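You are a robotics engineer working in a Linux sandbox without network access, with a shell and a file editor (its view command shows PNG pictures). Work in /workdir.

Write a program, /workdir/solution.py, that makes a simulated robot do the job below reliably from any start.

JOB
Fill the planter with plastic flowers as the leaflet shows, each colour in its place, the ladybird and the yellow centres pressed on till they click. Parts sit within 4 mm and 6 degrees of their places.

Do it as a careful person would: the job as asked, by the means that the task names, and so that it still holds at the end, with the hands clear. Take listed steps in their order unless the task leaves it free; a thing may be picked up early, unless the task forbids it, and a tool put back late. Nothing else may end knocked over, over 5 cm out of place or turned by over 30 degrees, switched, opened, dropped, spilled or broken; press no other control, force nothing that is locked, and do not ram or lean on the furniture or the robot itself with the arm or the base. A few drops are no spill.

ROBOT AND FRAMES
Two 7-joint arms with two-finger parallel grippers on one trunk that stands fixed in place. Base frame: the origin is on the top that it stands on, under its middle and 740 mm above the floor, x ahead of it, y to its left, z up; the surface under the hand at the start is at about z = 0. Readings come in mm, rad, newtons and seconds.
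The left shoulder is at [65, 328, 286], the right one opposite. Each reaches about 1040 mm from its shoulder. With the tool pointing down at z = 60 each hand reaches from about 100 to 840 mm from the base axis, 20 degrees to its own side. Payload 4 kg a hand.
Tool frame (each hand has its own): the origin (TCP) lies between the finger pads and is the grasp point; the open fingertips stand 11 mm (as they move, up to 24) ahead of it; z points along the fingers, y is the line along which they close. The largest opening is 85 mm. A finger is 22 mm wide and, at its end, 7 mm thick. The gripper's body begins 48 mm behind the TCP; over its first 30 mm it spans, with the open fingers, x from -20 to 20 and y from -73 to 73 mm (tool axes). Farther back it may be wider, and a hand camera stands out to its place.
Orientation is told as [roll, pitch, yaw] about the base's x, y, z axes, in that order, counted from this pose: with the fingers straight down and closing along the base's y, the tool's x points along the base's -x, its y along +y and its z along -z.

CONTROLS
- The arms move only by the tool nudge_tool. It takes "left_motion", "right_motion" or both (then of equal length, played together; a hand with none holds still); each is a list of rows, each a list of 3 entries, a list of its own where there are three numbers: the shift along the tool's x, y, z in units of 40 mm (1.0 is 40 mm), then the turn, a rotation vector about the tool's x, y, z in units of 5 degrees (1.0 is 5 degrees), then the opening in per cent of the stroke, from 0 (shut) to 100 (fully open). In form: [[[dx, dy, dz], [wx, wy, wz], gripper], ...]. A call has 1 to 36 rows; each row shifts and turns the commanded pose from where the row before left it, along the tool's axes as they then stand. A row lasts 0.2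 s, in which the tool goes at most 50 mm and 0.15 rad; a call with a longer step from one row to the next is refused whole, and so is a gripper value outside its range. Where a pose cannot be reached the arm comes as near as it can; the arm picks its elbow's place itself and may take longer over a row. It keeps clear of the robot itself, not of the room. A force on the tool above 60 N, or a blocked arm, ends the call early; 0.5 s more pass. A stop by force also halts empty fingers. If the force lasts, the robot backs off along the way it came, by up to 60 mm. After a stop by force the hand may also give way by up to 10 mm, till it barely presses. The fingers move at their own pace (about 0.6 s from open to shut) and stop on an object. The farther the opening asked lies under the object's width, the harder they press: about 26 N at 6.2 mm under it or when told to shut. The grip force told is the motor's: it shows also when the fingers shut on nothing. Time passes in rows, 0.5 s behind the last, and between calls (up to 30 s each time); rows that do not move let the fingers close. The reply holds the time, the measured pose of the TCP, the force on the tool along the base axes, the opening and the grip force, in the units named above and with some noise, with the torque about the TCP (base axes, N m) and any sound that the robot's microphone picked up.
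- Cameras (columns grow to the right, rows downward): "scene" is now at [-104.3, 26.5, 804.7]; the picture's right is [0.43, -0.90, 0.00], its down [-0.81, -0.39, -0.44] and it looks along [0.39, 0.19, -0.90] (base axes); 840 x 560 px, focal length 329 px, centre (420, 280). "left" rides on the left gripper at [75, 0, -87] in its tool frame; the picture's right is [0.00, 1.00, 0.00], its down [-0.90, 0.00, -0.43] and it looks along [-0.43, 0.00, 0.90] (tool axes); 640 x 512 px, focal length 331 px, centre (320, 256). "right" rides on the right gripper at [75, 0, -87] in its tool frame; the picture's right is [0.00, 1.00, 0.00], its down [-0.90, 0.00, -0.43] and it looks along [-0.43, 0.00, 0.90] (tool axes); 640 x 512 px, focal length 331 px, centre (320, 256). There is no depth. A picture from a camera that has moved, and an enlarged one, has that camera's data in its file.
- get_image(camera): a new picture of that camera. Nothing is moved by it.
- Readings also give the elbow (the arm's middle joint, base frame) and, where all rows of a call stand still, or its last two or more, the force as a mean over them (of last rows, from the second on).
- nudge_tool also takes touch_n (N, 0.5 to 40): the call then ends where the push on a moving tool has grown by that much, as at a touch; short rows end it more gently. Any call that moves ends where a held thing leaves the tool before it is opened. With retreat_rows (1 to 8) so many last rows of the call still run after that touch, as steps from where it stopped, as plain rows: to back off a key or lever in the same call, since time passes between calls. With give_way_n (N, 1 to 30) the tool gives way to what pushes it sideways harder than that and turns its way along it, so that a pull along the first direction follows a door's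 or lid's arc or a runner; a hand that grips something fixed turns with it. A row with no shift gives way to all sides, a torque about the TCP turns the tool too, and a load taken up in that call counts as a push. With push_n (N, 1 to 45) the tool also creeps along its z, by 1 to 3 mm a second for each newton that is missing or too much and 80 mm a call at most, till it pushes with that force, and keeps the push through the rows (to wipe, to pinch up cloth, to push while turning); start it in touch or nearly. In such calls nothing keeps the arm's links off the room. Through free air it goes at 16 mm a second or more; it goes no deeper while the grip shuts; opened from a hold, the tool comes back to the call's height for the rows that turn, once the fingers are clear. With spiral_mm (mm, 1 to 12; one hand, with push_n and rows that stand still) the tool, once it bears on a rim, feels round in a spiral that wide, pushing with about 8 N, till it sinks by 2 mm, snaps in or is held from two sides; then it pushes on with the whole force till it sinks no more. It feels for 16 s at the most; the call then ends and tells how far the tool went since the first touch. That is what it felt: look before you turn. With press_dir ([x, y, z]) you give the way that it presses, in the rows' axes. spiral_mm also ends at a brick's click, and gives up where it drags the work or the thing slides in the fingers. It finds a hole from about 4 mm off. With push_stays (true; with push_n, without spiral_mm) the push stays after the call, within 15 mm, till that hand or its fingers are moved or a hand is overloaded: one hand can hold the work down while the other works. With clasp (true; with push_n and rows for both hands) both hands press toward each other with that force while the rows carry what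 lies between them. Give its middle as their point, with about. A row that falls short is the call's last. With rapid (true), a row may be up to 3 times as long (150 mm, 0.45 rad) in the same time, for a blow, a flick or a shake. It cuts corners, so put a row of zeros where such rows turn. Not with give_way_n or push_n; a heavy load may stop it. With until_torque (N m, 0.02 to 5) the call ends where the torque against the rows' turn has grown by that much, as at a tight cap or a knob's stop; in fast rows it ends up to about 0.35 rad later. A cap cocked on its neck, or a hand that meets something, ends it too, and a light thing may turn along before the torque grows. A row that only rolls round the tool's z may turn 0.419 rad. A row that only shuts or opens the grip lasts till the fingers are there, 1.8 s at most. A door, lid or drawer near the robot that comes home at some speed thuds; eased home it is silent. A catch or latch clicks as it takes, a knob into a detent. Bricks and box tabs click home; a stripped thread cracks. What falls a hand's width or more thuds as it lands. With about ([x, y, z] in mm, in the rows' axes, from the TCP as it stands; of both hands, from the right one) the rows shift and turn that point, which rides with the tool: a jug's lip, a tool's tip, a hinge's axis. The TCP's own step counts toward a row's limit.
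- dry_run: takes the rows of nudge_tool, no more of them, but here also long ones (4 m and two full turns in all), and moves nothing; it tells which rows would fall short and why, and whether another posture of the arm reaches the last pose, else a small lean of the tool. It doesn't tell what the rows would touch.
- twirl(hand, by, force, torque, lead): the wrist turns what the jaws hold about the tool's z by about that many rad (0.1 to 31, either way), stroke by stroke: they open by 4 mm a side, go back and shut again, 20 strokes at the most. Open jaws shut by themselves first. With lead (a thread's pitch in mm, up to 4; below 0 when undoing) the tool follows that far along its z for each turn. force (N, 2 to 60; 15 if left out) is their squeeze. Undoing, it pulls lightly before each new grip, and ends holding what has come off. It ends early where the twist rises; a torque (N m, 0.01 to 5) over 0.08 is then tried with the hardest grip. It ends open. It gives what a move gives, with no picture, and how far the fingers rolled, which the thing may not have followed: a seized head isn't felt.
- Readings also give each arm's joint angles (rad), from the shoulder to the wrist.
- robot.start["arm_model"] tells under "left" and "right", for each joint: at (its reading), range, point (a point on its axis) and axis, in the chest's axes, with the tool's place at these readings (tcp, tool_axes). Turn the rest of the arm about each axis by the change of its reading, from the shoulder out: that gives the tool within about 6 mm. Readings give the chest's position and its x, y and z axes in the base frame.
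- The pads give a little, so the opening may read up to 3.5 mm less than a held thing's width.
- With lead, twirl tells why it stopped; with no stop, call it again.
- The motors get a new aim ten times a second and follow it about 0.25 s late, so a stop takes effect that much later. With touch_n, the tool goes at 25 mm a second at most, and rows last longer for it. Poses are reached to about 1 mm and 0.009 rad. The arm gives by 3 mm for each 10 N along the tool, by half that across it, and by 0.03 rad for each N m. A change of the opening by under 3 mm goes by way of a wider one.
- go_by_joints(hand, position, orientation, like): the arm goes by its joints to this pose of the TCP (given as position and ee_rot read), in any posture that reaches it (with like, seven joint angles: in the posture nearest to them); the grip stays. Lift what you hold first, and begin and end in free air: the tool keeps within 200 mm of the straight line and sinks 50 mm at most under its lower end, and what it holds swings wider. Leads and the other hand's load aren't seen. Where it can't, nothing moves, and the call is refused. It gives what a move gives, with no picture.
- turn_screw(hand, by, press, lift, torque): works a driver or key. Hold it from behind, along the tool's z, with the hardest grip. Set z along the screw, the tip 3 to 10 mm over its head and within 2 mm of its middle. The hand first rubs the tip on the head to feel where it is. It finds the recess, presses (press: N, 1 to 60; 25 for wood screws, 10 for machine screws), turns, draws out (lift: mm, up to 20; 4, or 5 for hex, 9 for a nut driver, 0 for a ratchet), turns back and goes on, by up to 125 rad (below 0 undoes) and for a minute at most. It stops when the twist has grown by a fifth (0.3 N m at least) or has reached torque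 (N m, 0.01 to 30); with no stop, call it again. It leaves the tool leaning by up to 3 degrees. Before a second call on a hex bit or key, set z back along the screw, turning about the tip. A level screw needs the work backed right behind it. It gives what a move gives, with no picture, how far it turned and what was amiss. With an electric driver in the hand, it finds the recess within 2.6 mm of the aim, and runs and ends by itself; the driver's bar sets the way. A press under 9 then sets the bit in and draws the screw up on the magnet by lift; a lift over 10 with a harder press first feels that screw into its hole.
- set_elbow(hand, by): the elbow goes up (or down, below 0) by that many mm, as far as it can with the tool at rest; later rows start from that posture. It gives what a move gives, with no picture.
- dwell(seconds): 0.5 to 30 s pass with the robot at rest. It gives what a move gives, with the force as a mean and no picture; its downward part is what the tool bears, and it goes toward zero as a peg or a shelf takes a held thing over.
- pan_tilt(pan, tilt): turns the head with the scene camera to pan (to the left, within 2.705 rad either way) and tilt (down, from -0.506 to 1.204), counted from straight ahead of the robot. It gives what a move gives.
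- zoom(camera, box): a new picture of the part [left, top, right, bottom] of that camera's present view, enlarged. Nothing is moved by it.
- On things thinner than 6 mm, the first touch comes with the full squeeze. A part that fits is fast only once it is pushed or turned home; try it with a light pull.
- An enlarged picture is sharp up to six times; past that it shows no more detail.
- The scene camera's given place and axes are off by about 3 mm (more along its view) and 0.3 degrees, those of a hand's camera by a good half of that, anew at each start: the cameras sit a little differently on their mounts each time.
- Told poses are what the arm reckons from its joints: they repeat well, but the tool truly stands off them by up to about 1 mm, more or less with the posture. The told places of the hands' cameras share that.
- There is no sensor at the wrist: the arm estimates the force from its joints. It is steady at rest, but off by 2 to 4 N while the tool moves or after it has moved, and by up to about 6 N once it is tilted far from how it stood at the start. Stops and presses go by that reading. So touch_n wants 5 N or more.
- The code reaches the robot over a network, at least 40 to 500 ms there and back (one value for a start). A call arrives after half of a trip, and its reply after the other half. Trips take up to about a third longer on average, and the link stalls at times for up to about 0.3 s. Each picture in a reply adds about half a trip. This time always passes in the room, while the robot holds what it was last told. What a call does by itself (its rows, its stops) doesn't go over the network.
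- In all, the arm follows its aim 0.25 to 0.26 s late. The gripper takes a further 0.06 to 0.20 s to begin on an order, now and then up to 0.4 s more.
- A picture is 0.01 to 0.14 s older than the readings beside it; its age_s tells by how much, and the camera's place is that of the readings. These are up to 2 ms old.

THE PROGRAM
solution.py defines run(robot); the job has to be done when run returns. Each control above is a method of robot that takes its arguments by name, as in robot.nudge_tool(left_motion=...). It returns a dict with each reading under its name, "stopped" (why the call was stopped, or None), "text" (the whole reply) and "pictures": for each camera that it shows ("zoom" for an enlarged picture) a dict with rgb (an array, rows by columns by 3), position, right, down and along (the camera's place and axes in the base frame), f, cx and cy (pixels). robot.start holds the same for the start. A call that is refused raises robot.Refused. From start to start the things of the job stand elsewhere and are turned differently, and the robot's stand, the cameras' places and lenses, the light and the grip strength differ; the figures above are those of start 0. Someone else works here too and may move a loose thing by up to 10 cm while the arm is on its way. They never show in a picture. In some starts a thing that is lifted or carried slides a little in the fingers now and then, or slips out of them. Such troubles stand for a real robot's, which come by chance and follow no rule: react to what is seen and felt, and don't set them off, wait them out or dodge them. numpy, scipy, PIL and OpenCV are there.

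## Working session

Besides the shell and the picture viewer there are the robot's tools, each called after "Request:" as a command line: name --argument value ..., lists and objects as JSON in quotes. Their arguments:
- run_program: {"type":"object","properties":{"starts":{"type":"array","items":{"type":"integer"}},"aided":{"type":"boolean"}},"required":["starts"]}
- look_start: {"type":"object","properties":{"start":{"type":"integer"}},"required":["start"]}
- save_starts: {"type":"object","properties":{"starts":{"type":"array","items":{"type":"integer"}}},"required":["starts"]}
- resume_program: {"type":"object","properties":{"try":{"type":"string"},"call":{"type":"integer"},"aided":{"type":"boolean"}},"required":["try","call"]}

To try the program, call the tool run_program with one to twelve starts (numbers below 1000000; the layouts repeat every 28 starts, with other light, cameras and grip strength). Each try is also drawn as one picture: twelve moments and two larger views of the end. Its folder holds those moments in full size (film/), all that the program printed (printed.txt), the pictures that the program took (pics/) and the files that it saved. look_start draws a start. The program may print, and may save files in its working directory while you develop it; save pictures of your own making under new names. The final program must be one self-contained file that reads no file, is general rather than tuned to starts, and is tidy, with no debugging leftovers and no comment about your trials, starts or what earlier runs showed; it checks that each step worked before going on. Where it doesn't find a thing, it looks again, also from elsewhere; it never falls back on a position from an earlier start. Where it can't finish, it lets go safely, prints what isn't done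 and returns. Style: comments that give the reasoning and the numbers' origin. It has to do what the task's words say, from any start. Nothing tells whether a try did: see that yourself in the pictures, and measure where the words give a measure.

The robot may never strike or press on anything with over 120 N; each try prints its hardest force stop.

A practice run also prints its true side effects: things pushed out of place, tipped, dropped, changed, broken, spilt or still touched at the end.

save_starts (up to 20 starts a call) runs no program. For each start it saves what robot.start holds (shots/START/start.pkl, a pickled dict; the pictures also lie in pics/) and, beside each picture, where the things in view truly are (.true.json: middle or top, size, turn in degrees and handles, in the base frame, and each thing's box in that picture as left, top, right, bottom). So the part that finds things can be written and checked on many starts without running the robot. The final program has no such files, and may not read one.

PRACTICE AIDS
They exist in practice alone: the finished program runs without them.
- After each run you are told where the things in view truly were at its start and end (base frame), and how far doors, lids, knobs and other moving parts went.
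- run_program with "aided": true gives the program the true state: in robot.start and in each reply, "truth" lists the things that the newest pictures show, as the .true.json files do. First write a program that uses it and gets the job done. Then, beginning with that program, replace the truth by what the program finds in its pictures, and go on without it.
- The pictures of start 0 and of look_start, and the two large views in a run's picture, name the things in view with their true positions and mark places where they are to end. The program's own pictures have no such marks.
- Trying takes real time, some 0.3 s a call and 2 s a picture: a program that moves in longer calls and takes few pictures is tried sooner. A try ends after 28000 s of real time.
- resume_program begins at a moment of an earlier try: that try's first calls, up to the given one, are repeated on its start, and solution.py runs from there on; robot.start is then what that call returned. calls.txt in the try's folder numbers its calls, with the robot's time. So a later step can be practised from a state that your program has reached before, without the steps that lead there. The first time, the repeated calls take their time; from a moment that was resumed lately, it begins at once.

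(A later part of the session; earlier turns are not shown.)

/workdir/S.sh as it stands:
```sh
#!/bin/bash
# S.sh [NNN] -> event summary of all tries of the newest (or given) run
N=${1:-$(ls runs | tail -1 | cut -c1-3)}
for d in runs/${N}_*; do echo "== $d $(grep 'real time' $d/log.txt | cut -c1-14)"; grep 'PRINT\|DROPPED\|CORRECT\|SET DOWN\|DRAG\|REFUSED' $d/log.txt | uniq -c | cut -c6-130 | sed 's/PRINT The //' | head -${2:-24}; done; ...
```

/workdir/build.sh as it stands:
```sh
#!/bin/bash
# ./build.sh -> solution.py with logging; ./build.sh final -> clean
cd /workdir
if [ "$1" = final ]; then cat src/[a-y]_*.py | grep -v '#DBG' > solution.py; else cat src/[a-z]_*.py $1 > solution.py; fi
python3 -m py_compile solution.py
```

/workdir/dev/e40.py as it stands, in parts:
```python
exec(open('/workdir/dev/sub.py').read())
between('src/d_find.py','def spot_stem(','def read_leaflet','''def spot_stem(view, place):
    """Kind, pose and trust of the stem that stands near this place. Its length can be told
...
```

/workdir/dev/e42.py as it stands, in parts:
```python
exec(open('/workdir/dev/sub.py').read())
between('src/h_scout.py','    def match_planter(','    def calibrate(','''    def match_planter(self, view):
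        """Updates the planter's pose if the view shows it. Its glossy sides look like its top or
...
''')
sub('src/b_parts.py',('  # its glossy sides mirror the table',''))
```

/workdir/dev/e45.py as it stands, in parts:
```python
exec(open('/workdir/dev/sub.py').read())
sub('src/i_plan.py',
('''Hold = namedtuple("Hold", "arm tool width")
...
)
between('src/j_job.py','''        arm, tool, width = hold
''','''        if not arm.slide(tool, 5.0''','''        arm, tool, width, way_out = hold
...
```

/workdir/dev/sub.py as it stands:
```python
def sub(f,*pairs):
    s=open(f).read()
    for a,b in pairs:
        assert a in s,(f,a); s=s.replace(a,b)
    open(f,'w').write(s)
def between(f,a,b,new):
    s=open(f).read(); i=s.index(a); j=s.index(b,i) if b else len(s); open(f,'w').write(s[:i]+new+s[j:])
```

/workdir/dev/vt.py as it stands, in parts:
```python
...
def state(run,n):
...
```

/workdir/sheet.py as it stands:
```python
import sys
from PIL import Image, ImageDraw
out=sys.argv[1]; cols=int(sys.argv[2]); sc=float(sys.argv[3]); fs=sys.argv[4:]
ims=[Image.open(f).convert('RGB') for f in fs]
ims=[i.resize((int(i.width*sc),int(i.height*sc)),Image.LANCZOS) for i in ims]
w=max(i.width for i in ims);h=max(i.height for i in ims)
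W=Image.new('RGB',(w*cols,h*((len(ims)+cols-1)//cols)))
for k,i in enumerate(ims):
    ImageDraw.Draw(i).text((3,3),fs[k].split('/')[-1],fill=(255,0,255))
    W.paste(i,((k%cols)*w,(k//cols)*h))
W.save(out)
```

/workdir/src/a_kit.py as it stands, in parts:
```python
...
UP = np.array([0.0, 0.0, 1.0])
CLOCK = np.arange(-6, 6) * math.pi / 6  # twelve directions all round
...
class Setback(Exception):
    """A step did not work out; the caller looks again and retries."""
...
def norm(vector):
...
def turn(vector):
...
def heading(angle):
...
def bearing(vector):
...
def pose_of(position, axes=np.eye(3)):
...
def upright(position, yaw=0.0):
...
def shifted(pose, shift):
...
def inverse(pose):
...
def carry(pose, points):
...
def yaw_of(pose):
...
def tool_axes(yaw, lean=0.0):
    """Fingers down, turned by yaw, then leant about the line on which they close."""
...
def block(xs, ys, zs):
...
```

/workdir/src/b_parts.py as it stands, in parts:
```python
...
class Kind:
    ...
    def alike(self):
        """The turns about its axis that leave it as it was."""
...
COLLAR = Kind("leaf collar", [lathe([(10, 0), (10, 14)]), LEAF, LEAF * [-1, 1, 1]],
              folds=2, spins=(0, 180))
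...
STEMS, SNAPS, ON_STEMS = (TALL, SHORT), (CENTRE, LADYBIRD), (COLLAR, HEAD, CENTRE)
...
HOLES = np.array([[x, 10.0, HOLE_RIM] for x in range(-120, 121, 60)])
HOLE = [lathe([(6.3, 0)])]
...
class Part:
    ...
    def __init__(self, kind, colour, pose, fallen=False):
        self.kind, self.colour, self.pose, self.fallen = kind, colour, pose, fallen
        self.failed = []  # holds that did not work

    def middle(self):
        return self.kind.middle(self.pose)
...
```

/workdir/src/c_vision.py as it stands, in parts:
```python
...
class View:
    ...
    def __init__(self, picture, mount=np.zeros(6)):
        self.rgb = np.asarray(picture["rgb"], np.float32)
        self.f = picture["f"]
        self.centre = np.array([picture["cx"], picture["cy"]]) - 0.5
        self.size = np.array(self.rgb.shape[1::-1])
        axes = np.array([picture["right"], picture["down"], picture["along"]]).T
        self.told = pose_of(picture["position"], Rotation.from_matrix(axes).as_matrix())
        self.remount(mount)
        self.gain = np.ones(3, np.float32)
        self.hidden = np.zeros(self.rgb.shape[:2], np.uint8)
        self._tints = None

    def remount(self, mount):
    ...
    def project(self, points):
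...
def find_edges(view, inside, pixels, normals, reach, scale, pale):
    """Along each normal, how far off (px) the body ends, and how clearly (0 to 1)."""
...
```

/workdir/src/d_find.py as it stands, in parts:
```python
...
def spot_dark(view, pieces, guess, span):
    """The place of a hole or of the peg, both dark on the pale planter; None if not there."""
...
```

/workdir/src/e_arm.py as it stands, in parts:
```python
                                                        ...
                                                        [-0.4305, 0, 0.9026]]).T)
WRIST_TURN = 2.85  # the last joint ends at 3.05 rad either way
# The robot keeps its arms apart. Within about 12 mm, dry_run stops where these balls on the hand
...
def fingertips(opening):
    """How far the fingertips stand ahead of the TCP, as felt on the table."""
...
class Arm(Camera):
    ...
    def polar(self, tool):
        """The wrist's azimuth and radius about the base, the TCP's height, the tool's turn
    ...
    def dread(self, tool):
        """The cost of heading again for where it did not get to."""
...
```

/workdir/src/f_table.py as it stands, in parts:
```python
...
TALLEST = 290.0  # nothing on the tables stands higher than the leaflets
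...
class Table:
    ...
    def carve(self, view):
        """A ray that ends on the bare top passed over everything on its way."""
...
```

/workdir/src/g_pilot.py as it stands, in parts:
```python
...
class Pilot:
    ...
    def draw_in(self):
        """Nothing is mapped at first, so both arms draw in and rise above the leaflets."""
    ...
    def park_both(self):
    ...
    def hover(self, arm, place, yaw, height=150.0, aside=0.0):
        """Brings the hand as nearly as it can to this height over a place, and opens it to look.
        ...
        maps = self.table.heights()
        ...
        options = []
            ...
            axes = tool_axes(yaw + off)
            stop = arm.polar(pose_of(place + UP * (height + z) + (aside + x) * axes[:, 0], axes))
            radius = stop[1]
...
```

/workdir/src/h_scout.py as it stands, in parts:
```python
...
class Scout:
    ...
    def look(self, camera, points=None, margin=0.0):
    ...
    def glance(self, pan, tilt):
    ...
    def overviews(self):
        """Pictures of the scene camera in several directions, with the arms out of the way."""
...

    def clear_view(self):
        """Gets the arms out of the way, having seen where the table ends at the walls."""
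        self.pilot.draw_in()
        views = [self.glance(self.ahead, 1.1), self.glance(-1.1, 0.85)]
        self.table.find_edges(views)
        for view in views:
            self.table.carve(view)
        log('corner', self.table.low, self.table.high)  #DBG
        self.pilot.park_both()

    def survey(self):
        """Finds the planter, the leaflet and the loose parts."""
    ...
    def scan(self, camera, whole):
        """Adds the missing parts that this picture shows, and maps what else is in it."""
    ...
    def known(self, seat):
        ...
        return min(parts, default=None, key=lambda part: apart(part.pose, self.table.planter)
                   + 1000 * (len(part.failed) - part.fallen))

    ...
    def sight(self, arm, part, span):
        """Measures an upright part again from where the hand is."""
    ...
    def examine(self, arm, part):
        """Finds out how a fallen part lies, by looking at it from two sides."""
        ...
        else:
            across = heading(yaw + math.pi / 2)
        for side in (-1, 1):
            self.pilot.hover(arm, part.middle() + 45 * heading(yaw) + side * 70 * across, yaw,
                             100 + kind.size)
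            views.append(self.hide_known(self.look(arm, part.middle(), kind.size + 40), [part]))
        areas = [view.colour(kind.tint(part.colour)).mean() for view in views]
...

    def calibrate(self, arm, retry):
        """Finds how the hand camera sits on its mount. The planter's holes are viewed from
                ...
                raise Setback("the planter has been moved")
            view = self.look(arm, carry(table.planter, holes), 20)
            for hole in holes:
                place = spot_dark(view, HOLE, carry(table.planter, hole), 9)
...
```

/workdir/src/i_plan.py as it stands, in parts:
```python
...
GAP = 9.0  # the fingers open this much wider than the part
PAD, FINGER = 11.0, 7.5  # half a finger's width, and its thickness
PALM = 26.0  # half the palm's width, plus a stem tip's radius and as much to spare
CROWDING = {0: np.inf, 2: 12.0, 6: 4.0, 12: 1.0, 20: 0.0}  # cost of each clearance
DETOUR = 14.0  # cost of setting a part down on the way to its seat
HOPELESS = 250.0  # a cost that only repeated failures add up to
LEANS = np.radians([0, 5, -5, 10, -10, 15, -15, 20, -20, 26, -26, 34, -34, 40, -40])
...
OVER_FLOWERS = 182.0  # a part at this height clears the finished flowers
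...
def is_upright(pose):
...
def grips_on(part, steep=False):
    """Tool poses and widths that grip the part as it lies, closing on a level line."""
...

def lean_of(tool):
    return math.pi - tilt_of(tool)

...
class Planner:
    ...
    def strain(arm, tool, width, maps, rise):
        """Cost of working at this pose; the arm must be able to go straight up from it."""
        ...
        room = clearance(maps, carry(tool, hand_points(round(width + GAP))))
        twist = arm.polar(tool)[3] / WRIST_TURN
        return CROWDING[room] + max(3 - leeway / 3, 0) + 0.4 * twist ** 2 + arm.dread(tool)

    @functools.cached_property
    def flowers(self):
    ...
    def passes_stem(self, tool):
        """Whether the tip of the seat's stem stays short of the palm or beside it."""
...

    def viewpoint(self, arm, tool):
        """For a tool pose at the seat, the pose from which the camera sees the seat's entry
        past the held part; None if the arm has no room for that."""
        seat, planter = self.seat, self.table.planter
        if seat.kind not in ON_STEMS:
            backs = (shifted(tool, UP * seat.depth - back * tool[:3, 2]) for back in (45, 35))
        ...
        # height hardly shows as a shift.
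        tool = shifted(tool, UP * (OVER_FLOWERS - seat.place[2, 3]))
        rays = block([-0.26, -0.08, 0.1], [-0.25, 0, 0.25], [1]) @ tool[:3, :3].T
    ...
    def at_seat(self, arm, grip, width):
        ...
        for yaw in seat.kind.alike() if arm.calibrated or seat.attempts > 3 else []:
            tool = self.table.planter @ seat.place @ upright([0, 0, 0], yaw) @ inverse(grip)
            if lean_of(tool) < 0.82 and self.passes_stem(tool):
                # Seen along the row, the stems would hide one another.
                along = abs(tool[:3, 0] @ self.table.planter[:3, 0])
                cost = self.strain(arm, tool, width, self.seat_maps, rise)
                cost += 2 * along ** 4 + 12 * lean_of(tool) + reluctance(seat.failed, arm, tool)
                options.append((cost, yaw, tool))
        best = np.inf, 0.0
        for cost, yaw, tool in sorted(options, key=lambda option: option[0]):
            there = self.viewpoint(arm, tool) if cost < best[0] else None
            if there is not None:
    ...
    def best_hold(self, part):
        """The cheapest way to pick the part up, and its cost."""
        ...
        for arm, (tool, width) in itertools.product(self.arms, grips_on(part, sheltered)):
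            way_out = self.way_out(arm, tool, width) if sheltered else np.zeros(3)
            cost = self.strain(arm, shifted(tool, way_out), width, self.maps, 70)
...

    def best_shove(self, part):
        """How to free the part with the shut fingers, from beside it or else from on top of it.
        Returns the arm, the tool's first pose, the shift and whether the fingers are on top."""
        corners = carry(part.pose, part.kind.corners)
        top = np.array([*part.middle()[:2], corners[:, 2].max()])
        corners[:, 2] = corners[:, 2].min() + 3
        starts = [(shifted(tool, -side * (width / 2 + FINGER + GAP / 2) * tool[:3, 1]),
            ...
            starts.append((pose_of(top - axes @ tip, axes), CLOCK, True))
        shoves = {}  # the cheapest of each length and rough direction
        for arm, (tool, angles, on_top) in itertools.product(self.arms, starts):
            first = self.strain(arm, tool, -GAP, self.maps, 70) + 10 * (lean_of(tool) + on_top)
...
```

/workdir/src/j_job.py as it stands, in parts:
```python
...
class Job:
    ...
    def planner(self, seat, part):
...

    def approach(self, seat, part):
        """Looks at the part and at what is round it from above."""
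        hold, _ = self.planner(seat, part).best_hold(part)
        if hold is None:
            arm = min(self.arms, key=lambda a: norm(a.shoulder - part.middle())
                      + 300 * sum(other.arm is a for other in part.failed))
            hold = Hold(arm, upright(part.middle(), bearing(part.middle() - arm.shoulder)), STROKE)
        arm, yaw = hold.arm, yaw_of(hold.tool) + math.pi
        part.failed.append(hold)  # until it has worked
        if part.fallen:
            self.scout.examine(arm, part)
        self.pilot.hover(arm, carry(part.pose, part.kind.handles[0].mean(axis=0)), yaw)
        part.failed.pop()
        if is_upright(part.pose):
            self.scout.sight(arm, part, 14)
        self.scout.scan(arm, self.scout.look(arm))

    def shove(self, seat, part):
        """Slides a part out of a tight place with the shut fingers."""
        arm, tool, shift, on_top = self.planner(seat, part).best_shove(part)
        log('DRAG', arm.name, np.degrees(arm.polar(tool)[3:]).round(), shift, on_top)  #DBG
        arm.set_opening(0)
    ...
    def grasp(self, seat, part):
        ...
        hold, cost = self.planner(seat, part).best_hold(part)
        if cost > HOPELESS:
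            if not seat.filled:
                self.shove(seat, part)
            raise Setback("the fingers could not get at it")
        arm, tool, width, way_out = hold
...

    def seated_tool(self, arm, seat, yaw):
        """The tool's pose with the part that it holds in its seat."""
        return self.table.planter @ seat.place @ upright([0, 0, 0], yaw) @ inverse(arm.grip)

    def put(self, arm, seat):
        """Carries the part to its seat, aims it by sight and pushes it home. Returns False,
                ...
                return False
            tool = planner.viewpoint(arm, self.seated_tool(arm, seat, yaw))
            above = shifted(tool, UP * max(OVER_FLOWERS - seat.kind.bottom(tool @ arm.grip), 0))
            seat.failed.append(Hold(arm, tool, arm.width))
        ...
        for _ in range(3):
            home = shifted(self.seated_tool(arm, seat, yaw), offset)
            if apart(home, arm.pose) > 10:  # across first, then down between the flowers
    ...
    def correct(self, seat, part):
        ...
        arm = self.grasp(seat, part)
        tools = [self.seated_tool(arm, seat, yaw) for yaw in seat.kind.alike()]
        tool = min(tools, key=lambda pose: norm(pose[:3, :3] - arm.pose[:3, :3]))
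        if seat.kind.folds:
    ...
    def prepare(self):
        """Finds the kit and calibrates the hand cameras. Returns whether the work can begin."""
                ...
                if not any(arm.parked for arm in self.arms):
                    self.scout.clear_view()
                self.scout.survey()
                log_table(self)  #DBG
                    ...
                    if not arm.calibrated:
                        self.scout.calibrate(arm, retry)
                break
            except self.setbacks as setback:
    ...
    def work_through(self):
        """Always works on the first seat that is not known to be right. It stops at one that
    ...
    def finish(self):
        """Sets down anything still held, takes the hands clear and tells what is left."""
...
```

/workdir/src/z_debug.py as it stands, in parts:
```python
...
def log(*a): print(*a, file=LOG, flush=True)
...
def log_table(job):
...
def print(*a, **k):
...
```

```bash
cd /workdir && cat > dev/e46.py <<'E'
exec(open('/workdir/dev/sub.py').read())
sub('src/e_arm.py',('WRIST_TURN = 2.85','WRIST_TURN = 2.97'))
sub('src/i_plan.py',
('''        twist = arm.polar(tool)[3] / WRIST_TURN
        return CROWDING[room] + max(3 - leeway / 3, 0) + 0.4 * twist ** 2 + arm.dread(tool)
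''','''        twist = arm.polar(tool)[3] / WRIST_TURN
        return (CROWDING[room] + max(3 - leeway / 3, 0) + 0.4 * twist ** 2 + 4 * twist ** 20
                + arm.dread(tool))
'''),
('''    def viewpoint(self, arm, tool):
''','''    def seated_tool(self, grip, yaw):
        """The tool's pose with a part that is held so in its seat. If the stem would meet the
        palm, a collar is let go on it above its seat, and slides the rest of the way."""
        tool = self.table.planter @ self.seat.place @ upright([0, 0, 0], yaw) @ inverse(grip)
        return tool if self.passes_stem(tool) else shifted(tool, UP * LET_GO)

    def viewpoint(self, arm, tool):
'''),
('''            tool = self.table.planter @ seat.place @ upright([0, 0, 0], yaw) @ inverse(grip)
            if lean_of(tool) < 0.82 and self.passes_stem(tool):
''','''            tool = self.seated_tool(grip, yaw)
            early = (tool @ grip)[2, 3] - seat.place[2, 3]
            if lean_of(tool) < 0.82:
'''),
('''                cost = self.strain(arm, tool, width, self.seat_maps, rise)
''','''                cost = self.strain(arm, tool, width, self.seat_maps, rise - early) + early
'''),
('''                options.append((cost, yaw, tool))
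''','''                options.append((cost, yaw, shifted(tool, UP * -early)))
'''),
('''CROWDING = ''','''LET_GO = 22.0  # a stem stands 86 mm out of its collar, and the palm is 70 mm above a held one
CROWDING = '''),
('''            way_out = self.way_out(arm''','''            if self.seat.filled and not self.passes_stem(tool):
                continue
            way_out = self.way_out(arm'''),
)
between('src/i_plan.py','    def best_shove(','        shoves = {}','''    def best_shove(self, part):
        """How to free the part with the shut fingers, from beside it or else from on top of it.
        Returns the arm, the tool's first pose, the shift and whether the fingers are on top."""
        corners = carry(part.pose, part.kind.corners)
        corners[:, 2] = corners[:, 2].min() + 3
''')
sub('src/i_plan.py',('itertools.product(self.arms, starts)','itertools.product(self.arms, touches_on(part))'),
('''def lean_of(tool):
''','''def touches_on(part):
    """Poses of the shut fingers from which they can slide the part. With each come the
    directions to go in, and whether the fingers are on top of the part."""
    for (tool, width), side in itertools.product(grips_on(part), (-1, 1)):
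        way = side * tool[:3, 1]
        yield shifted(tool, -(width / 2 + FINGER + GAP / 2) * way), [bearing(way)], False
    middle = part.middle() * [1, 1, 0]
    corners = carry(part.pose, part.kind.corners) - middle
    for yaw, lean in itertools.product(np.arange(24) * math.pi / 12, LEANS[:9]):
        axes = tool_axes(yaw, lean)
        tool = pose_of(middle - fingertips(0) * axes[:, 2], axes)
        top = UP * corners[:, 2].max() + np.sign(lean) * PAD / 2 * axes[:, 0]
        yield shifted(tool, top), CLOCK, True
        tips = block((-PAD, PAD), (-FINGER, FINGER), (-12, 0)) @ axes.T
        low = UP * (corners[:, 2].min() + 2 - tips[:, 2].min())
        for angle in yaw + CLOCK[::3] if part.kind not in STEMS else []:
            way = heading(angle)
            back = (tips @ way).max() - (corners @ way).min() + GAP / 2
            yield shifted(tool, low - back * way), [angle], False


def lean_of(tool):
'''))
sub('src/j_job.py',('''    def seated_tool(self, arm, seat, yaw):
        """The tool's pose with the part that it holds in its seat."""
        return self.table.planter @ seat.place @ upright([0, 0, 0], yaw) @ inverse(arm.grip)

''',''),
('''            tool = planner.viewpoint(arm, self.seated_tool(arm, seat, yaw))
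''','''            tool = planner.viewpoint(arm, arm.grip, yaw)
'''),
('home = shifted(self.seated_tool(arm, seat, yaw), offset)','home = shifted(planner.seated_tool(arm.grip, yaw), offset)'),
('''        tools = [self.seated_tool(arm, seat, yaw) for yaw in seat.kind.alike()]
''','''        planner = self.planner(seat, part)
        tools = [planner.seated_tool(arm.grip, yaw) for yaw in seat.kind.alike()]
'''),
('''                        self.scout.calibrate(arm, retry)
''','''                        self.scout.calibrate_hand(arm, retry)
                self.scout.calibrate_scene()
                log_table(self)  #DBG
'''),
('''        if cost > HOPELESS:
            if not seat.filled:
''','''        if cost > HOPELESS:
            part.cornered += 1
            if not seat.filled:
'''))
sub('src/i_plan.py',('''    def viewpoint(self, arm, tool):
        """For a tool pose at the seat, the pose from which the camera sees the seat's entry
        past the held part; None if the arm has no room for that."""
        seat, planter = self.seat, self.table.planter
''','''    def viewpoint(self, arm, grip, yaw):
        """The tool's pose from which the camera sees the seat's entry past the held part; None if
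        the arm has no room for that."""
        seat, planter, tool = self.seat, self.table.planter, self.seated_tool(grip, yaw)
'''),('tool = shifted(tool, UP * (OVER_FLOWERS - seat.place[2, 3]))','tool = shifted(tool, UP * (OVER_FLOWERS - (tool @ grip)[2, 3]))'),
('options.append((cost, yaw, shifted(tool, UP * -early)))','options.append((cost, yaw))'),
('''        for cost, yaw, tool in sorted(options, key=lambda option: option[0]):
            there = self.viewpoint(arm, tool) if''','''        for cost, yaw in sorted(options):
            there = self.viewpoint(arm, grip, yaw) if'''))
sub('src/b_parts.py',('''        self.failed = []  # holds that did not work
''','''        self.failed = []  # holds that did not work
        self.cornered = 0  # how often no hold was to be had
'''))
sub('src/c_vision.py',('''        self.gain = np.ones(3, np.float32)
''','''        self.tool = np.eye(4)  # for a hand camera, the pose of its tool
        self.gain = np.ones(3, np.float32)
'''))
sub('src/h_scout.py',('''(len(part.failed) - part.fallen))''','''(len(part.failed) + part.cornered // 4 - part.fallen))'''),
('def calibrate(self, arm, retry)','def calibrate_hand(self, arm, retry)'),
('''        for side in (-1, 1):
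            self.pilot.hover(arm, part.middle() + 45 * heading(yaw) + side * 70 * across, yaw,
                             100 + kind.size)
''','''        for side in (-1, 1):
            self.pilot.hover(arm, part.middle(), yaw, 100 + kind.size,
                             beside=45 * heading(yaw) + side * 70 * across)
'''))
between('src/h_scout.py','''            view = self.look(arm, carry(table.planter, holes), 20)
''',None,'''            sightings.append(self.sight_holes(arm, holes, 9))
        # The tool truly leans by up to 0.6 degrees from what the joints tell.
        mount, planter, misfit = reconcile(sightings, table.planter,
                                           [2] * 3 + [0.0033] * 3 + [100, 100, 1] + [0.01] * 2)
        log('calibrated', arm.name, mount.round(4).tolist(), misfit)  #DBG
        if not all(holes for _, holes in sightings) or misfit > 0.35 + 0.1 * retry:
            raise Setback("the views of the planter do not agree")
        arm.mount, arm.calibrated, table.planter = mount, True, planter

    def calibrate_scene(self):
        """Far out, the scene camera's error comes to 12 mm. So it is set right by the planter,
        whose place a hand camera has told, and the table is surveyed anew."""
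        table = self.table
        for _ in self.overviews():
            view, holes = self.sight_holes(self.scene, HOLES, 16)
            mount, _, misfit = reconcile([(view, holes)], table.planter,
                                         [3, 3, 8] + [0.003] * 3 + [0] * 5)
            log('calibrated scene', mount.round(4).tolist(), len(holes), misfit)  #DBG
            if len(holes) >= 4 and misfit < 0.5:
                self.scene.mount = mount
                table.parts, table.rack, table.ceiling[:] = [], None, TALLEST
                self.map_table()
                return self.survey()


''')
sub('src/h_scout.py',('''    def calibrate_hand(''','''    def sight_holes(self, camera, holes, span):
        """An enlarged picture of these holes, and each that is found in it with its place."""
        guesses = carry(self.table.planter, holes)
        view = self.look(camera, guesses, span + 11)
        places = [spot_dark(view, HOLE, guess, span) for guess in guesses]
        return view, [(hole, place) for hole, place in zip(holes, places) if place is not None]

    def calibrate_hand('''),
('''    def clear_view(self):
        """Gets the arms out of the way, having seen where the table ends at the walls."""
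        self.pilot.draw_in()
        views = [self.glance(self.ahead, 1.1), self.glance(-1.1, 0.85)]
        self.table.find_edges(views)
        for view in views:
            self.table.carve(view)
        log('corner', self.table.low, self.table.high)  #DBG
        self.pilot.park_both()
''','''    def map_table(self):
        """Sees where the table ends at the walls, and what stands on it."""
        views = [self.glance(self.ahead, 1.1), self.glance(-1.1, 0.85)]
        self.table.find_edges(views)
        for view in views:
            self.table.carve(view)
        log('corner', self.table.low, self.table.high)  #DBG
'''))
sub('src/j_job.py',('''                    self.scout.clear_view()
''','''                    self.pilot.draw_in()
                    self.scout.map_table()
                    self.pilot.park_both()
'''))
open('src/d_find.py','a').write('''def reconcile(sightings, planter, doubt):
    """Makes the views of the planter's holes agree. `doubt` tells how far off these may be: the
    mount's three shifts and turns, the planter's two shifts and its turn, the tool's two leans.
    Returns the mount, the planter's pose and the misfit that is left."""
    marks = [(view, hole, view.project(place), view.scale(place))
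             for view, holes in sightings for hole, place in holes]

    def unpack(errors):
        values = errors * doubt
        return values[:6], planter @ upright([*values[6:8], 0], values[8]), turn([*values[9:], 0])

    def misfit(errors):
        mount, pose, lean = unpack(errors)
        gaps = [0.1 * errors]  # a hole is found to about 0.1 mm
        for view, hole, pixel, scale in marks:
            view.remount(mount)
            tcp = view.tool[:3, 3]
            gaps.append((view.project(tcp + (carry(pose, hole) - tcp) @ lean) - pixel) / scale)
        return np.concatenate(gaps)

    result = least_squares(misfit, np.zeros(len(doubt)), loss="soft_l1", f_scale=0.3)
    return *unpack(result.x)[:2], result.fun.std()


''')
E
python3 dev/e46.py; grep -n 'hover(' src/*.py
```

```text
src/g_pilot.py:131:    def hover(self, arm, place, yaw, height=150.0, aside=0.0):
src/h_scout.py:233:            self.pilot.hover(arm, part.middle(), yaw, 100 + kind.size,
src/j_job.py:37:        self.pilot.hover(arm, carry(part.pose, part.kind.handles[0].mean(axis=0)), yaw)
src/j_job.py:173:            self.pilot.hover(arm, part.middle() * [1, 1, 0], yaw_of(arm.pose) + math.pi, 300)
src/j_job.py:339:            self.pilot.hover(arm, top, yaw, 120, aside=70 * (seat.kind is COLLAR))
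```

```bash
cd /workdir && cat > dev/e47.py <<'E'
exec(open('/workdir/dev/sub.py').read())
sub('src/g_pilot.py',('''    def hover(self, arm, place, yaw, height=150.0, aside=0.0):
        """Brings the hand as nearly as it can to this height over a place, and opens it to look.
        Standing `aside` toward the camera's side makes the view more slanting."""
''','''    def hover(self, arm, place, yaw, offset, aside=0.0):
        """Brings the hand as nearly as it can to this offset from a place, and opens it to look.
        Standing `aside` toward the camera's side makes the view more slanting."""
'''),('place + UP * (height + z) + (aside','place + offset + UP * z + (aside'))
sub('src/h_scout.py',('''yaw, 100 + kind.size,
                             beside=45 * heading(yaw) + side * 70 * across)''','''yaw,
                             45 * heading(yaw) + side * 70 * across + UP * (100 + kind.size))'''))
sub('src/j_job.py',('mean(axis=0)), yaw)','mean(axis=0)), yaw, UP * 150)'),('math.pi, 300)','math.pi, UP * 300)'),('yaw, 120, aside','yaw, UP * 120, aside'))
E
python3 dev/e47.py; grep -B3 -A1 'nowhere to look' runs/037_start45/log.txt | cut -c1-150 | sed -n '1,5p;13,17p'; cat > dev/t38.py <<'E'
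exec(open('/workdir/dev/vt.py').read())
for n in (1,3):
  job=state('037_start45',n); t=job.table
  seat=next(s for s in t.seats if not s.checked); p=job.scout.known(seat); print(seat,p.middle(),[(a.name,a.parked) for a in job.arms])
  h,c=job.planner(seat,p).best_hold(p); print(h and h.arm.name,c)
E
python3 dev/t38.py
```

```text
#135 placed head [240.82 566.36  96.23] yaw -152.2 tilt 0.0 share 0.84
   off [-0.21 -1.3   0.23] yaw 1.8 tilt 0.0 trust 0.84
===== yellow centre of flower 2 1 cpu 92 real 568
PRINT The yellow centre of flower 2: there is nowhere to look at it from. [1]
===== yellow centre of flower 2 2 cpu 93 real 569
#207 placed head [ 79.53 486.46 136.1 ] yaw -155.1 tilt 0.0 share 0.94
   off [0.84 0.42 0.1 ] yaw -1.1 tilt 0.0 trust 0.94
===== yellow centre of flower 5 1 cpu 141 real 876
PRINT The yellow centre of flower 5: there is nowhere to look at it from. [3]
===== yellow centre of flower 5 2 cpu 142 real 877
yellow centre of flower 2 [186.32 515.52  46.72] [('left', False), ('right', True)]
right 32.24930296178698
yellow centre of flower 5 [186.32 515.52  46.72] [('left', False), ('right', True)]
right 41.24119570865991
```

```bash
cd /workdir && cat > dev/e48.py <<'E'
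exec(open('/workdir/dev/sub.py').read())
between('src/j_job.py','    def approach(','    def shove(','''    def approach(self, seat, part):
        """Looks at the part and at what is round it from above. The hand that is to take it
        looks, unless that has failed."""
        hold, _ = self.planner(seat, part).best_hold(part)
        arms = sorted(self.arms, key=lambda a: (not hold or a is not hold.arm,
                                                norm(a.shoulder - part.middle())))
        arm = arms[part.unseen % 2]
        if hold and arm is hold.arm:
            yaw = yaw_of(hold.tool) + math.pi
        else:
            yaw = bearing(arm.shoulder - part.middle())
        part.unseen += 1  # until it has worked
        if part.fallen:
            self.scout.examine(arm, part)
        self.pilot.hover(arm, carry(part.pose, part.kind.handles[0].mean(axis=0)), yaw, UP * 150)
        part.unseen -= 1
        if is_upright(part.pose):
            self.scout.sight(arm, part, 14)
        self.scout.scan(arm, self.scout.look(arm))

''')
sub('src/b_parts.py',('''        self.cornered = 0  # how often no hold was to be had
''','''        self.unseen = self.cornered = 0  # how often no view of it, or no hold on it, was to be had
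'''))
E
python3 dev/e48.py; cat > exp/letgo.py <<'E'

LEANS = LEANS[:3]
def _run(robot):
    job = Job(robot); job.prepare(); t = job.table
    seats = t.seats; t.seats = seats[3:6]
    job.work_through()
    t.seats = seats[3:9]
    for p in [p for p in t.parts if p.kind is COLLAR][:2]:
        try: job.approach(seats[6], p); job.shove(seats[6], p)
        except Setback as e: print('exp', e)
    job.work_through(); t.seats = seats; job.finish()
E
./build.sh exp/letgo.py
```

```text
(no output)
```

Request:
run_program --starts '[45,35]' --aided true

```text
start 45: the program ran to its end; ended at 1091 s after 584 calls; force stops 0; side effects: none; picture: runs/038_start45/film.png
truly, at the start (base frame, mm): marbled planter middle [184.0, 549.0, 24.0], turned -154.0 degrees; tall stem middle [486.0, 266.0, 78.0], turned -85.0 degrees; flower head middle [642.0, 823.0, 6.0], turned -35.0 degrees; leaf collar middle [296.0, 371.0, 7.0], turned -113.0 degrees; short stem middle [494.0, 174.0, 58.0], turned -85.0 degrees; flower head middle [494.0, 532.0, 6.0], turned 154.0 degrees; tall stem middle [490.0, 220.0, 78.0], turned -85.0 degrees; flower head middle [190.0, 719.0, 6.0], turned 66.0 degrees; leaf collar middle [425.0, 685.0, 7.0], turned -159.0 degrees; short stem middle [482.0, 312.0, 58.0], turned -85.0 degrees; flower head middle [419.0, 839.0, 6.0], turned -133.0 degrees; tall stem middle [498.0, 128.0, 78.0], turned -85.0 degrees; flower head middle [318.0, 869.0, 6.0], turned 78.0 degrees; leaf collar middle [104.0, 766.0, 7.0], turned -54.0 degrees; flower centre middle [174.0, 342.0, 7.0], turned 155.0 degrees; flower centre middle [166.0, 179.0, 7.0], turned 101.0 degrees
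truly, at the end (base frame, mm): marbled planter middle [184.0, 549.0, 24.0], turned -154.0 degrees; tall stem middle [296.0, 593.0, 84.0], turned 90.0 degrees; flower head middle [642.0, 823.0, 6.0], turned -35.0 degrees; leaf collar middle [302.0, 331.0, 7.0], turned -148.0 degrees; short stem middle [494.0, 174.0, 58.0], turned -85.0 degrees; flower head middle [494.0, 532.0, 6.0], turned 154.0 degrees; tall stem middle [188.0, 540.0, 84.0], turned -44.0 degrees; flower head middle [190.0, 719.0, 6.0], turned 66.0 degrees; leaf collar middle [425.0, 685.0, 7.0], turned -159.0 degrees; short stem middle [482.0, 312.0, 58.0], turned -85.0 degrees; flower head middle [419.0, 839.0, 6.0], turned -133.0 degrees; tall stem middle [92.0, 661.0, 6.0], turned 22.0 degrees; flower head middle [318.0, 869.0, 6.0], turned 78.0 degrees; leaf collar middle [106.0, 802.0, 7.0], turned -22.0 degrees; flower centre middle [174.0, 342.0, 7.0], turned 155.0 degrees; flower centre middle [162.0, 411.0, 7.0], turned 3.0 degrees
Not done: red ladybird, green short stem of flower 2, green short stem of flower 4, green

start 35: the program ran to its end; ended at 1061 s after 621 calls; force stops 0; side effects: none; picture: runs/038_start35/film.png
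truly, at the start (base frame, mm): marbled planter middle [246.0, 31.0, 24.0], turned 171.0 degrees; tall stem middle [440.0, -215.0, 78.0], turned -94.0 degrees; flower head middle [221.0, 178.0, 6.0], turned 167.0 degrees; leaf collar middle [333.0, 145.0, 7.0], turned 84.0 degrees; short stem middle [435.0, -306.0, 58.0], turned -94.0 degrees; flower head middle [311.0, -163.0, 6.0], turned 78.0 degrees; tall stem middle [438.0, -261.0, 78.0], turned -94.0 degrees; flower head middle [222.0, 288.0, 6.0], turned -23.0 degrees; leaf collar middle [565.0, 173.0, 7.0], turned 13.0 degrees; short stem middle [443.0, -169.0, 58.0], turned -94.0 degrees; flower head middle [427.0, 349.0, 6.0], turned -1.0 degrees; tall stem middle [432.0, -352.0, 78.0], turned -94.0 degrees; flower head middle [197.0, 384.0, 6.0], turned 46.0 degrees; leaf collar middle [453.0, 199.0, 7.0], turned -169.0 degrees; flower centre middle [273.0, -82.0, 7.0], turned 122.0 degrees; flower centre middle [542.0, -399.0, 7.0], turned 100.0 degrees
truly, at the end (base frame, mm): marbled planter middle [246.0, 31.0, 24.0], turned 171.0 degrees; tall stem middle [363.0, 2.0, 84.0], turned -58.0 degrees; flower head middle [221.0, 178.0, 6.0], turned 167.0 degrees; leaf collar middle [245.0, 22.0, 77.0], turned 176.0 degrees; short stem middle [435.0, -307.0, 58.0], turned -94.0 degrees; flower head middle [311.0, -163.0, 6.0], turned 78.0 degrees; tall stem middle [245.0, 21.0, 84.0], turned -59.0 degrees; flower head middle [222.0, 288.0, 6.0], turned -23.0 degrees; leaf collar middle [565.0, 173.0, 7.0], turned 13.0 degrees; short stem middle [443.0, -169.0, 58.0], turned -94.0 degrees; flower head middle [427.0, 349.0, 6.0], turned -1.0 degrees; tall stem middle [126.0, 40.0, 84.0], turned -58.0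 degrees; flower head middle [197.0, 384.0, 6.0], turned 46.0 degrees; leaf collar middle [363.0, 2.0, 77.0], turned 171.0 degrees; flower centre middle [273.0, -82.0, 7.0], turned 122.0 degrees; flower centre middle [542.0, -399.0, 7.0], turned 100.0 degrees
Not done: red ladybird, green short stem of flower 2, green short stem of flower 4, teal l
```

```bash
cd /workdir && ./build.sh; ./S.sh; for d in runs/038_*; do grep 'calibrated\|^planter\|^corner\|   green\|   teal' $d/log.txt | head -26| cut -c1-130; grep -A1 'placed leaf' $d/log.txt | grep off; done
```

```text
== runs/038_start35 real time 668.
 1 green tall stem of flower 1: its seat cannot be made out. [1]
 1 SET DOWN [180.06 -75.96   0.  ] yaw 29.8 tilt 0.0 [14. -0.]
 1 DRAG right [6. 0.] [-27.5  -47.63   0.  ] False
 1 PRINT exp it lies where the fingers cannot get at it [2]
 1 CORRECT teal leaf collar of flower 3
 1 teal leaf collar of flower 3: the fingers could not get at it. [3]
 1 CORRECT teal leaf collar of flower 3
 1 teal leaf collar of flower 3: the fingers could not get at it. [4]
 1 CORRECT teal leaf collar of flower 3
 1 teal leaf collar of flower 3: the fingers could not get at it. [5]
 1 CORRECT teal leaf collar of flower 3
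 1 teal leaf collar of flower 3: the fingers could not get at it. [6]
 1 CORRECT teal leaf collar of flower 3
 1 teal leaf collar of flower 3: the fingers could not get at it. [7]
 1 CORRECT teal leaf collar of flower 3
 1 teal leaf collar of flower 3: the fingers could not get at it. [8]
 1 CORRECT teal leaf collar of flower 3
 1 teal leaf collar of flower 3: the fingers could not get at it. [9]
 1 CORRECT teal leaf collar of flower 3
 1 teal leaf collar of flower 3: the fingers could not get at it. [10]
 1 CORRECT teal leaf collar of flower 3
 1 teal leaf collar of flower 3: the fingers could not get at it. [11]
 1 CORRECT teal leaf collar of flower 3
 1 teal leaf collar of flower 3: the fingers could not get at it. [12]
== runs/038_start45 real time 638.
 1 SET DOWN [340. 484.   0.] yaw -14.9 tilt 0.0 [ 1. -0.]
 5 SET DOWN [340. 484.   0.] yaw -14.9 tilt 0.0 [1. 0.]
 1 SET DOWN [340. 484.   0.] yaw -14.9 tilt 0.0 [ 1. -0.]
 5 SET DOWN [340. 484.   0.] yaw -14.9 tilt 0.0 [1. 0.]
 1 SET DOWN [340. 484.   0.] yaw -15.0 tilt 0.0 [1. 0.]
 1 SET DOWN [340. 484.   0.] yaw -15.1 tilt 0.0 [1. 0.]
 1 SET DOWN [340. 484.   0.] yaw -15.2 tilt 0.0 [1. 0.]
 1 SET DOWN [340. 484.   0.] yaw -14.9 tilt 0.0 [1. 0.]
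 1 SET DOWN [340.07 483.88   0.01] yaw -15.2 tilt 0.1 [ 1. -0.]
 1 SET DOWN [340.14 483.75   0.02] yaw -14.9 tilt 0.2 [ 1. -0.]
 1 SET DOWN [340.22 483.63   0.03] yaw -15.1 tilt 0.3 [ 1. -0.]
 1 SET DOWN [340.29 483.5    0.04] yaw -14.9 tilt 0.5 [ 1. -0.]
 1 SET DOWN [340.36 483.38   0.05] yaw -14.8 tilt 0.6 [ 1. -0.]
 1 SET DOWN [340.36 483.38   0.05] yaw -15.0 tilt 0.6 [1. 0.]
 1 SET DOWN [340.36 483.38   0.05] yaw -15.2 tilt 0.6 [ 1. -0.]
 1 DRAG left [6. 0.] [ 0. 55.  0.] False
 1 DRAG left [-3. -5.] [ 14.24 -53.13   0.  ] False
 1 DROPPED [294.37 350.17 -42.02] yaw -30.0 tilt 4.9
 1 PRINT Not done: red ladybird, green short stem of flower 2, green short stem of flower 4, green tall stem of flower 5, tea
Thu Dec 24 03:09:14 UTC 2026
corner [  -64. -1100.] [796. 480.]
planter [248.41  33.73   0.  ] yaw 170.8 tilt 0.0 leaflet [ 557.66 -199.5     0.  ] yaw 0.3 tilt 0.0 ['red', 'white', 'purple', 'o
   green tall stem [ 432.86 -349.97    5.93] yaw 0.0 tilt 0.0
   green tall stem [ 441.55 -212.44    5.95] yaw 0.0 tilt 0.0
   green short stem [ 444.66 -166.28    6.  ] yaw 0.0 tilt 0.0
   green tall stem [ 438.63 -258.39    5.93] yaw 0.0 tilt 0.0
   green short stem [ 435.81 -304.13    5.98] yaw 0.0 tilt 0.0
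   teal leaf collar [335.09 148.12  -0.01] yaw 83.8 tilt 0.0
calibrated left [-0.6149, -0.1899, -1.0462, -0.0029, -0.0024, -0.001] 0.14718697797484057
calibrated right [1.9165, 0.5828, 1.042, -0.0028, 0.0005, -0.0001] 0.17648319041979452
calibrated scene [4.7135, -2.9278, -4.7681, 0.0036, 0.0022, -0.0028] 5 0.0606341753964739
corner [  -64. -1100.] [796. 476.]
planter [247.38  29.07   0.  ] yaw 170.7 tilt 0.0 leaflet [ 557.66 -199.5     0.  ] yaw 0.3 tilt 0.0 ['red', 'white', 'purple', 'o
   teal leaf collar [454.19 197.97  -0.04] yaw 10.7 tilt 0.0
   teal leaf collar [566.53 172.03   0.08] yaw 12.7 tilt 0.0
   teal leaf collar [333.87 144.31   0.01] yaw 83.9 tilt 0.0
planter [246.75  30.09   0.  ] yaw 170.8 tilt 0.0 leaflet [ 557.66 -199.5     0.  ] yaw 0.3 tilt 0.0 ['red', 'white', 'purple', 'o
   teal leaf collar [564.85 173.42   0.8 ] yaw 12.7 tilt 0.0
   green short stem [ 443.89 -170.4     5.96] yaw 0.0 tilt 0.0
   green short stem [ 434.66 -308.21    5.94] yaw 0.0 tilt 0.0
   off [-0.78 -0.   -0.37] yaw -0.0 tilt 0.0 trust 1.00
   off [-0.2  -1.5  -0.26] yaw 5.7 tilt 0.0 trust 1.00
   off [ 0.13 -1.18 -0.34] yaw 5.7 tilt 0.0 trust 1.00
   off [ 0.06 -0.16 -0.2 ] yaw 5.7 tilt 0.0 trust 1.00
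   off [ 0.2  -1.12 -0.33] yaw 5.6 tilt 0.0 trust 1.00
   off [ 0.09 -0.29 -0.19] yaw 5.6 tilt 0.0 trust 1.00
   off [ 0.21 -1.26 -0.36] yaw 5.7 tilt 0.0 trust 1.00
   off [ 0.04 -0.31 -0.21] yaw 5.7 tilt 0.0 trust 1.00
   off [ 0.19 -1.19 -0.4 ] yaw 5.6 tilt 0.0 trust 1.00
   off [-0.05 -0.34 -0.23] yaw 5.7 tilt 0.0 trust 1.00
   off [ 0.2  -1.28 -0.42] yaw 5.5 tilt 0.0 trust 1.00
   off [ 0.27 -0.29 -0.23] yaw 5.6 tilt 0.0 trust 1.00
   off [ 0.1  -1.11 -0.36] yaw 5.5 tilt 0.0 trust 1.00
   off [ 0.02 -0.28 -0.2 ] yaw 5.6 tilt 0.0 trust 1.00
   off [ 0.17 -1.12 -0.37] yaw 5.6 tilt 0.0 trust 1.00
   off [ 0.17 -0.3  -0.22] yaw 5.7 tilt 0.0 trust 1.00
   off [ 0.09 -1.26 -0.37] yaw 5.6 tilt 0.0 trust 1.00
   off [-0.15 -0.3  -0.28] yaw 5.7 tilt 0.0 trust 1.00
   off [ 0.11 -1.37 -0.4 ] yaw 5.6 tilt 0.0 trust 1.00
   off [-0.08 -0.31 -0.17] yaw 5.7 tilt 0.0 trust 1.00
   off [ 0.28 -1.28 -0.38] yaw 5.5 tilt 0.0 trust 1.00
   off [ 0.34 -0.33 -0.22] yaw 5.6 tilt 0.0 trust 1.00
   off [-0.11 -1.04 -0.33] yaw 5.6 tilt 0.0 trust 1.00
   off [-0.02 -0.29 -0.21] yaw 5.6 tilt 0.0 trust 1.00
   off [ 0.24 -1.2  -0.38] yaw 5.7 tilt 0.0 trust 1.00
corner [ -64. -720.] [ 792. 1080.]
planter [183.46 546.77   0.  ] yaw -153.9 tilt 0.0 leaflet [614.65 390.72   0.  ] yaw 1.4 tilt 0.0 ['red', 'white', 'purple', 'ora
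   teal leaf collar [103.81 764.38   0.06] yaw -53.7 tilt 0.0
   teal leaf collar [295.66 368.9    0.07] yaw 67.4 tilt 0.0
calibrated left [-1.9552, -0.7668, 1.2527, 0.002, 0.0022, 0.0016] 0.07726167851295399
calibrated scene [1.2633, 1.8691, -1.3381, -0.0007, 0.0008, -0.0011] 2 0.025527275799909134
calibrated scene [1.6419, 1.8486, -6.9347, -0.0009, 0.002, -0.0] 2 0.03739835801566676
calibrated scene [2.5353, 2.4861, -4.5469, -0.0009, 0.0009, -0.0017] 2 0.04107157268066196
calibrated scene [2.652, 2.2311, -4.1757, -0.001, 0.0017, -0.0017] 2 0.04123814986532001
planter [183.77 548.38   0.  ] yaw -154.0 tilt 0.0 leaflet [614.65 390.72   0.  ] yaw 1.4 tilt 0.0 ['red', 'white', 'purple', 'ora
   teal leaf collar [103.81 764.38   0.06] yaw -53.7 tilt 0.0
   teal leaf collar [295.66 368.9    0.07] yaw 67.4 tilt 0.0
planter [182.95 548.86   0.  ] yaw -153.9 tilt 0.0 leaflet [614.65 390.72   0.  ] yaw 1.4 tilt 0.0 ['red', 'white', 'purple', 'ora
   teal leaf collar [103.85 821.98  -0.06] yaw -53.8 tilt 0.0
   teal leaf collar [310.32 316.95   0.53] yaw 67.3 tilt 0.0
   green short stem [481.78 314.18   5.92] yaw 0.0 tilt 0.0
   green short stem [491.85 177.27   5.96] yaw 0.0 tilt 0.0
```

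```bash
cd /workdir && grep '^#.*stem\|calibrated\|lookout\|^#.*hole' runs/038_start35/log.txt | head -32 | cut -c1-90; echo;  grep '^#.*stem\|calibrated\|lookout' runs/038_start45/log.txt | head -24 | cut -c1-90
```

```text
lookout left [200.48 111.22 340.  ]
lookout right [ 428.58 -128.64  340.  ]
#1 scan tall stem [ 432.86 -349.97    5.93] yaw 0.0 tilt 0.0 share 1.00
#2 scan tall stem [ 441.55 -212.44    5.95] yaw 0.0 tilt 0.0 share 0.99
#3 scan short stem [ 444.66 -166.28    6.  ] yaw 0.0 tilt 0.0 share 1.00
#4 scan tall stem [ 438.63 -258.39    5.93] yaw 0.0 tilt 0.0 share 0.97
#5 scan short stem [ 435.81 -304.13    5.98] yaw 0.0 tilt 0.0 share 1.00
calibrated left [-0.6149, -0.1899, -1.0462, -0.0029, -0.0024, -0.001] 0.14718697797484057
calibrated right [1.9165, 0.5828, 1.042, -0.0028, 0.0005, -0.0001] 0.17648319041979452
calibrated scene [4.7135, -2.9278, -4.7681, 0.0036, 0.0022, -0.0028] 5 0.0606341753964739
lookout left [235.47 138.14 340.  ]
lookout right [389.21 -69.19 340.  ]
lookout right [ 473.95 -258.94  340.  ]
lookout right [ 235.47 -521.86  340.  ]
lookout left [343.45  20.07 340.  ]
lookout right [ 316.25 -286.01  340.  ]
lookout left [457.34 193.9  340.  ]
lookout right [ 343.45 -639.93  340.  ]
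lookout left [316.25 373.99 340.  ]
#35 scan short stem [ 445.47 -173.02    5.93] yaw 0.0 tilt 0.0 share 0.00
#52 scan short stem [ 443.89 -170.4     5.96] yaw 0.0 tilt 0.0 share 1.00
#53 scan short stem [ 434.66 -308.21    5.94] yaw 0.0 tilt 0.0 share 1.00
#54 scan tall stem [ 440.73 -216.33    5.97] yaw 0.0 tilt 0.0 share 1.00
#55 scan tall stem [ 432.12 -354.34    5.87] yaw 0.0 tilt 0.0 share 1.00
#56 scan tall stem [ 437.95 -262.4     5.94] yaw 0.0 tilt 0.0 share 1.00
#57 sight tall stem [ 440.81 -214.09    5.98] yaw 0.0 tilt 0.0 share 0.87
#58 sight tall stem [ 440.68 -214.45    5.89] yaw 0.0 tilt 0.0 share 0.79
#59 hold tall stem [364.44  -0.67 182.58] yaw 5.6 tilt 0.2 share 0.94
#62 hole  [363.65   2.62  40.  ] yaw 0.0 tilt 0.0 share 0.00
#63 sight tall stem [180.25 -77.01  -0.03] yaw 29.8 tilt 0.0 share 0.75
#64 sight tall stem [180.22 -77.13  -0.15] yaw 29.8 tilt 0.0 share 0.96
#65 hold tall stem [364.46   2.77 181.88] yaw 35.8 tilt 0.5 share 0.96

lookout left [200.48 548.88 340.  ]
#1 scan tall stem [487.38 262.7    5.89] yaw 0.0 tilt 0.0 share 0.00
#2 scan short stem [495.42 169.92   5.96] yaw 0.0 tilt 0.0 share 0.00
#3 scan short stem [483.67 308.53   5.94] yaw 0.0 tilt 0.0 share 0.00
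#4 scan tall stem [490.95 217.01   5.91] yaw 0.0 tilt 0.0 share 0.00
#5 scan tall stem [498.57 124.97   5.95] yaw 0.0 tilt 0.0 share 0.00
calibrated left [-1.9552, -0.7668, 1.2527, 0.002, 0.0022, 0.0016] 0.07726167851295399
calibrated scene [1.2633, 1.8691, -1.3381, -0.0007, 0.0008, -0.0011] 2 0.02552727579990913
calibrated scene [1.6419, 1.8486, -6.9347, -0.0009, 0.002, -0.0] 2 0.03739835801566676
calibrated scene [2.5353, 2.4861, -4.5469, -0.0009, 0.0009, -0.0017] 2 0.04107157268066196
calibrated scene [2.652, 2.2311, -4.1757, -0.001, 0.0017, -0.0017] 2 0.04123814986532001
#22 scan tall stem [495.19 131.65   5.9 ] yaw 0.0 tilt 0.0 share 1.00
#23 scan short stem [481.78 314.18   5.92] yaw 0.0 tilt 0.0 share 1.00
#24 scan short stem [491.85 177.27   5.96] yaw 0.0 tilt 0.0 share 1.00
#25 scan tall stem [488.38 222.75   5.88] yaw 0.0 tilt 0.0 share 1.00
#26 scan tall stem [484.98 268.41   5.96] yaw 0.0 tilt 0.0 share 1.00
#27 scan short stem [524.34 234.6    5.76] yaw 0.0 tilt 0.0 share 0.73
#28 sight tall stem [485.64 266.12   5.94] yaw 0.0 tilt 0.0 share 0.88
#29 sight tall stem [485.62 265.93   5.76] yaw 0.0 tilt 0.0 share 0.81
#30 hold tall stem [297.09 590.55 180.52] yaw 175.9 tilt 0.5 share 0.95
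#33 hold tall stem [295.4  591.76  46.31] yaw 175.9 tilt 0.0 share 0.93
#34 placed tall stem [295.56 592.29  11.89] yaw -153.9 tilt 0.0 share 1.00
#35 sight tall stem [489.54 219.89   5.82] yaw 0.0 tilt 0.0 share 1.00
#36 sight tall stem [489.53 219.67   5.74] yaw 0.0 tilt 0.0 share 1.00
```

```bash
cd /workdir && grep -c lookout runs/037_start35/log.txt runs/034_start35/log.txt; ls runs/038_start35/pics/*.png | head -22 | xargs -n1 basename | tr '\n' ' '; python3 sheet.py pics/a.png 3 0.6 $(ls runs/038_start35/pics/*zoom*.png | sed -n '1p;3p') runs/038_start35/dbg_062.jpg
```

```text
runs/037_start35/log.txt:3
runs/034_start35/log.txt:2
000_left.png 000_right.png 000_scene.png 004_scene.png 006_scene.png 012_scene.png 013_zoom.png 015_scene.png 017_scene.png 019_scene.png 025_left.png 036_right.png 037_zoom.png 038_zoom.png 040_zoom.png 041_zoom.png 042_zoom.png 043_zoom.png 044_zoom.png 045_zoom.png 046_zoom.png 047_zoom.png 
```

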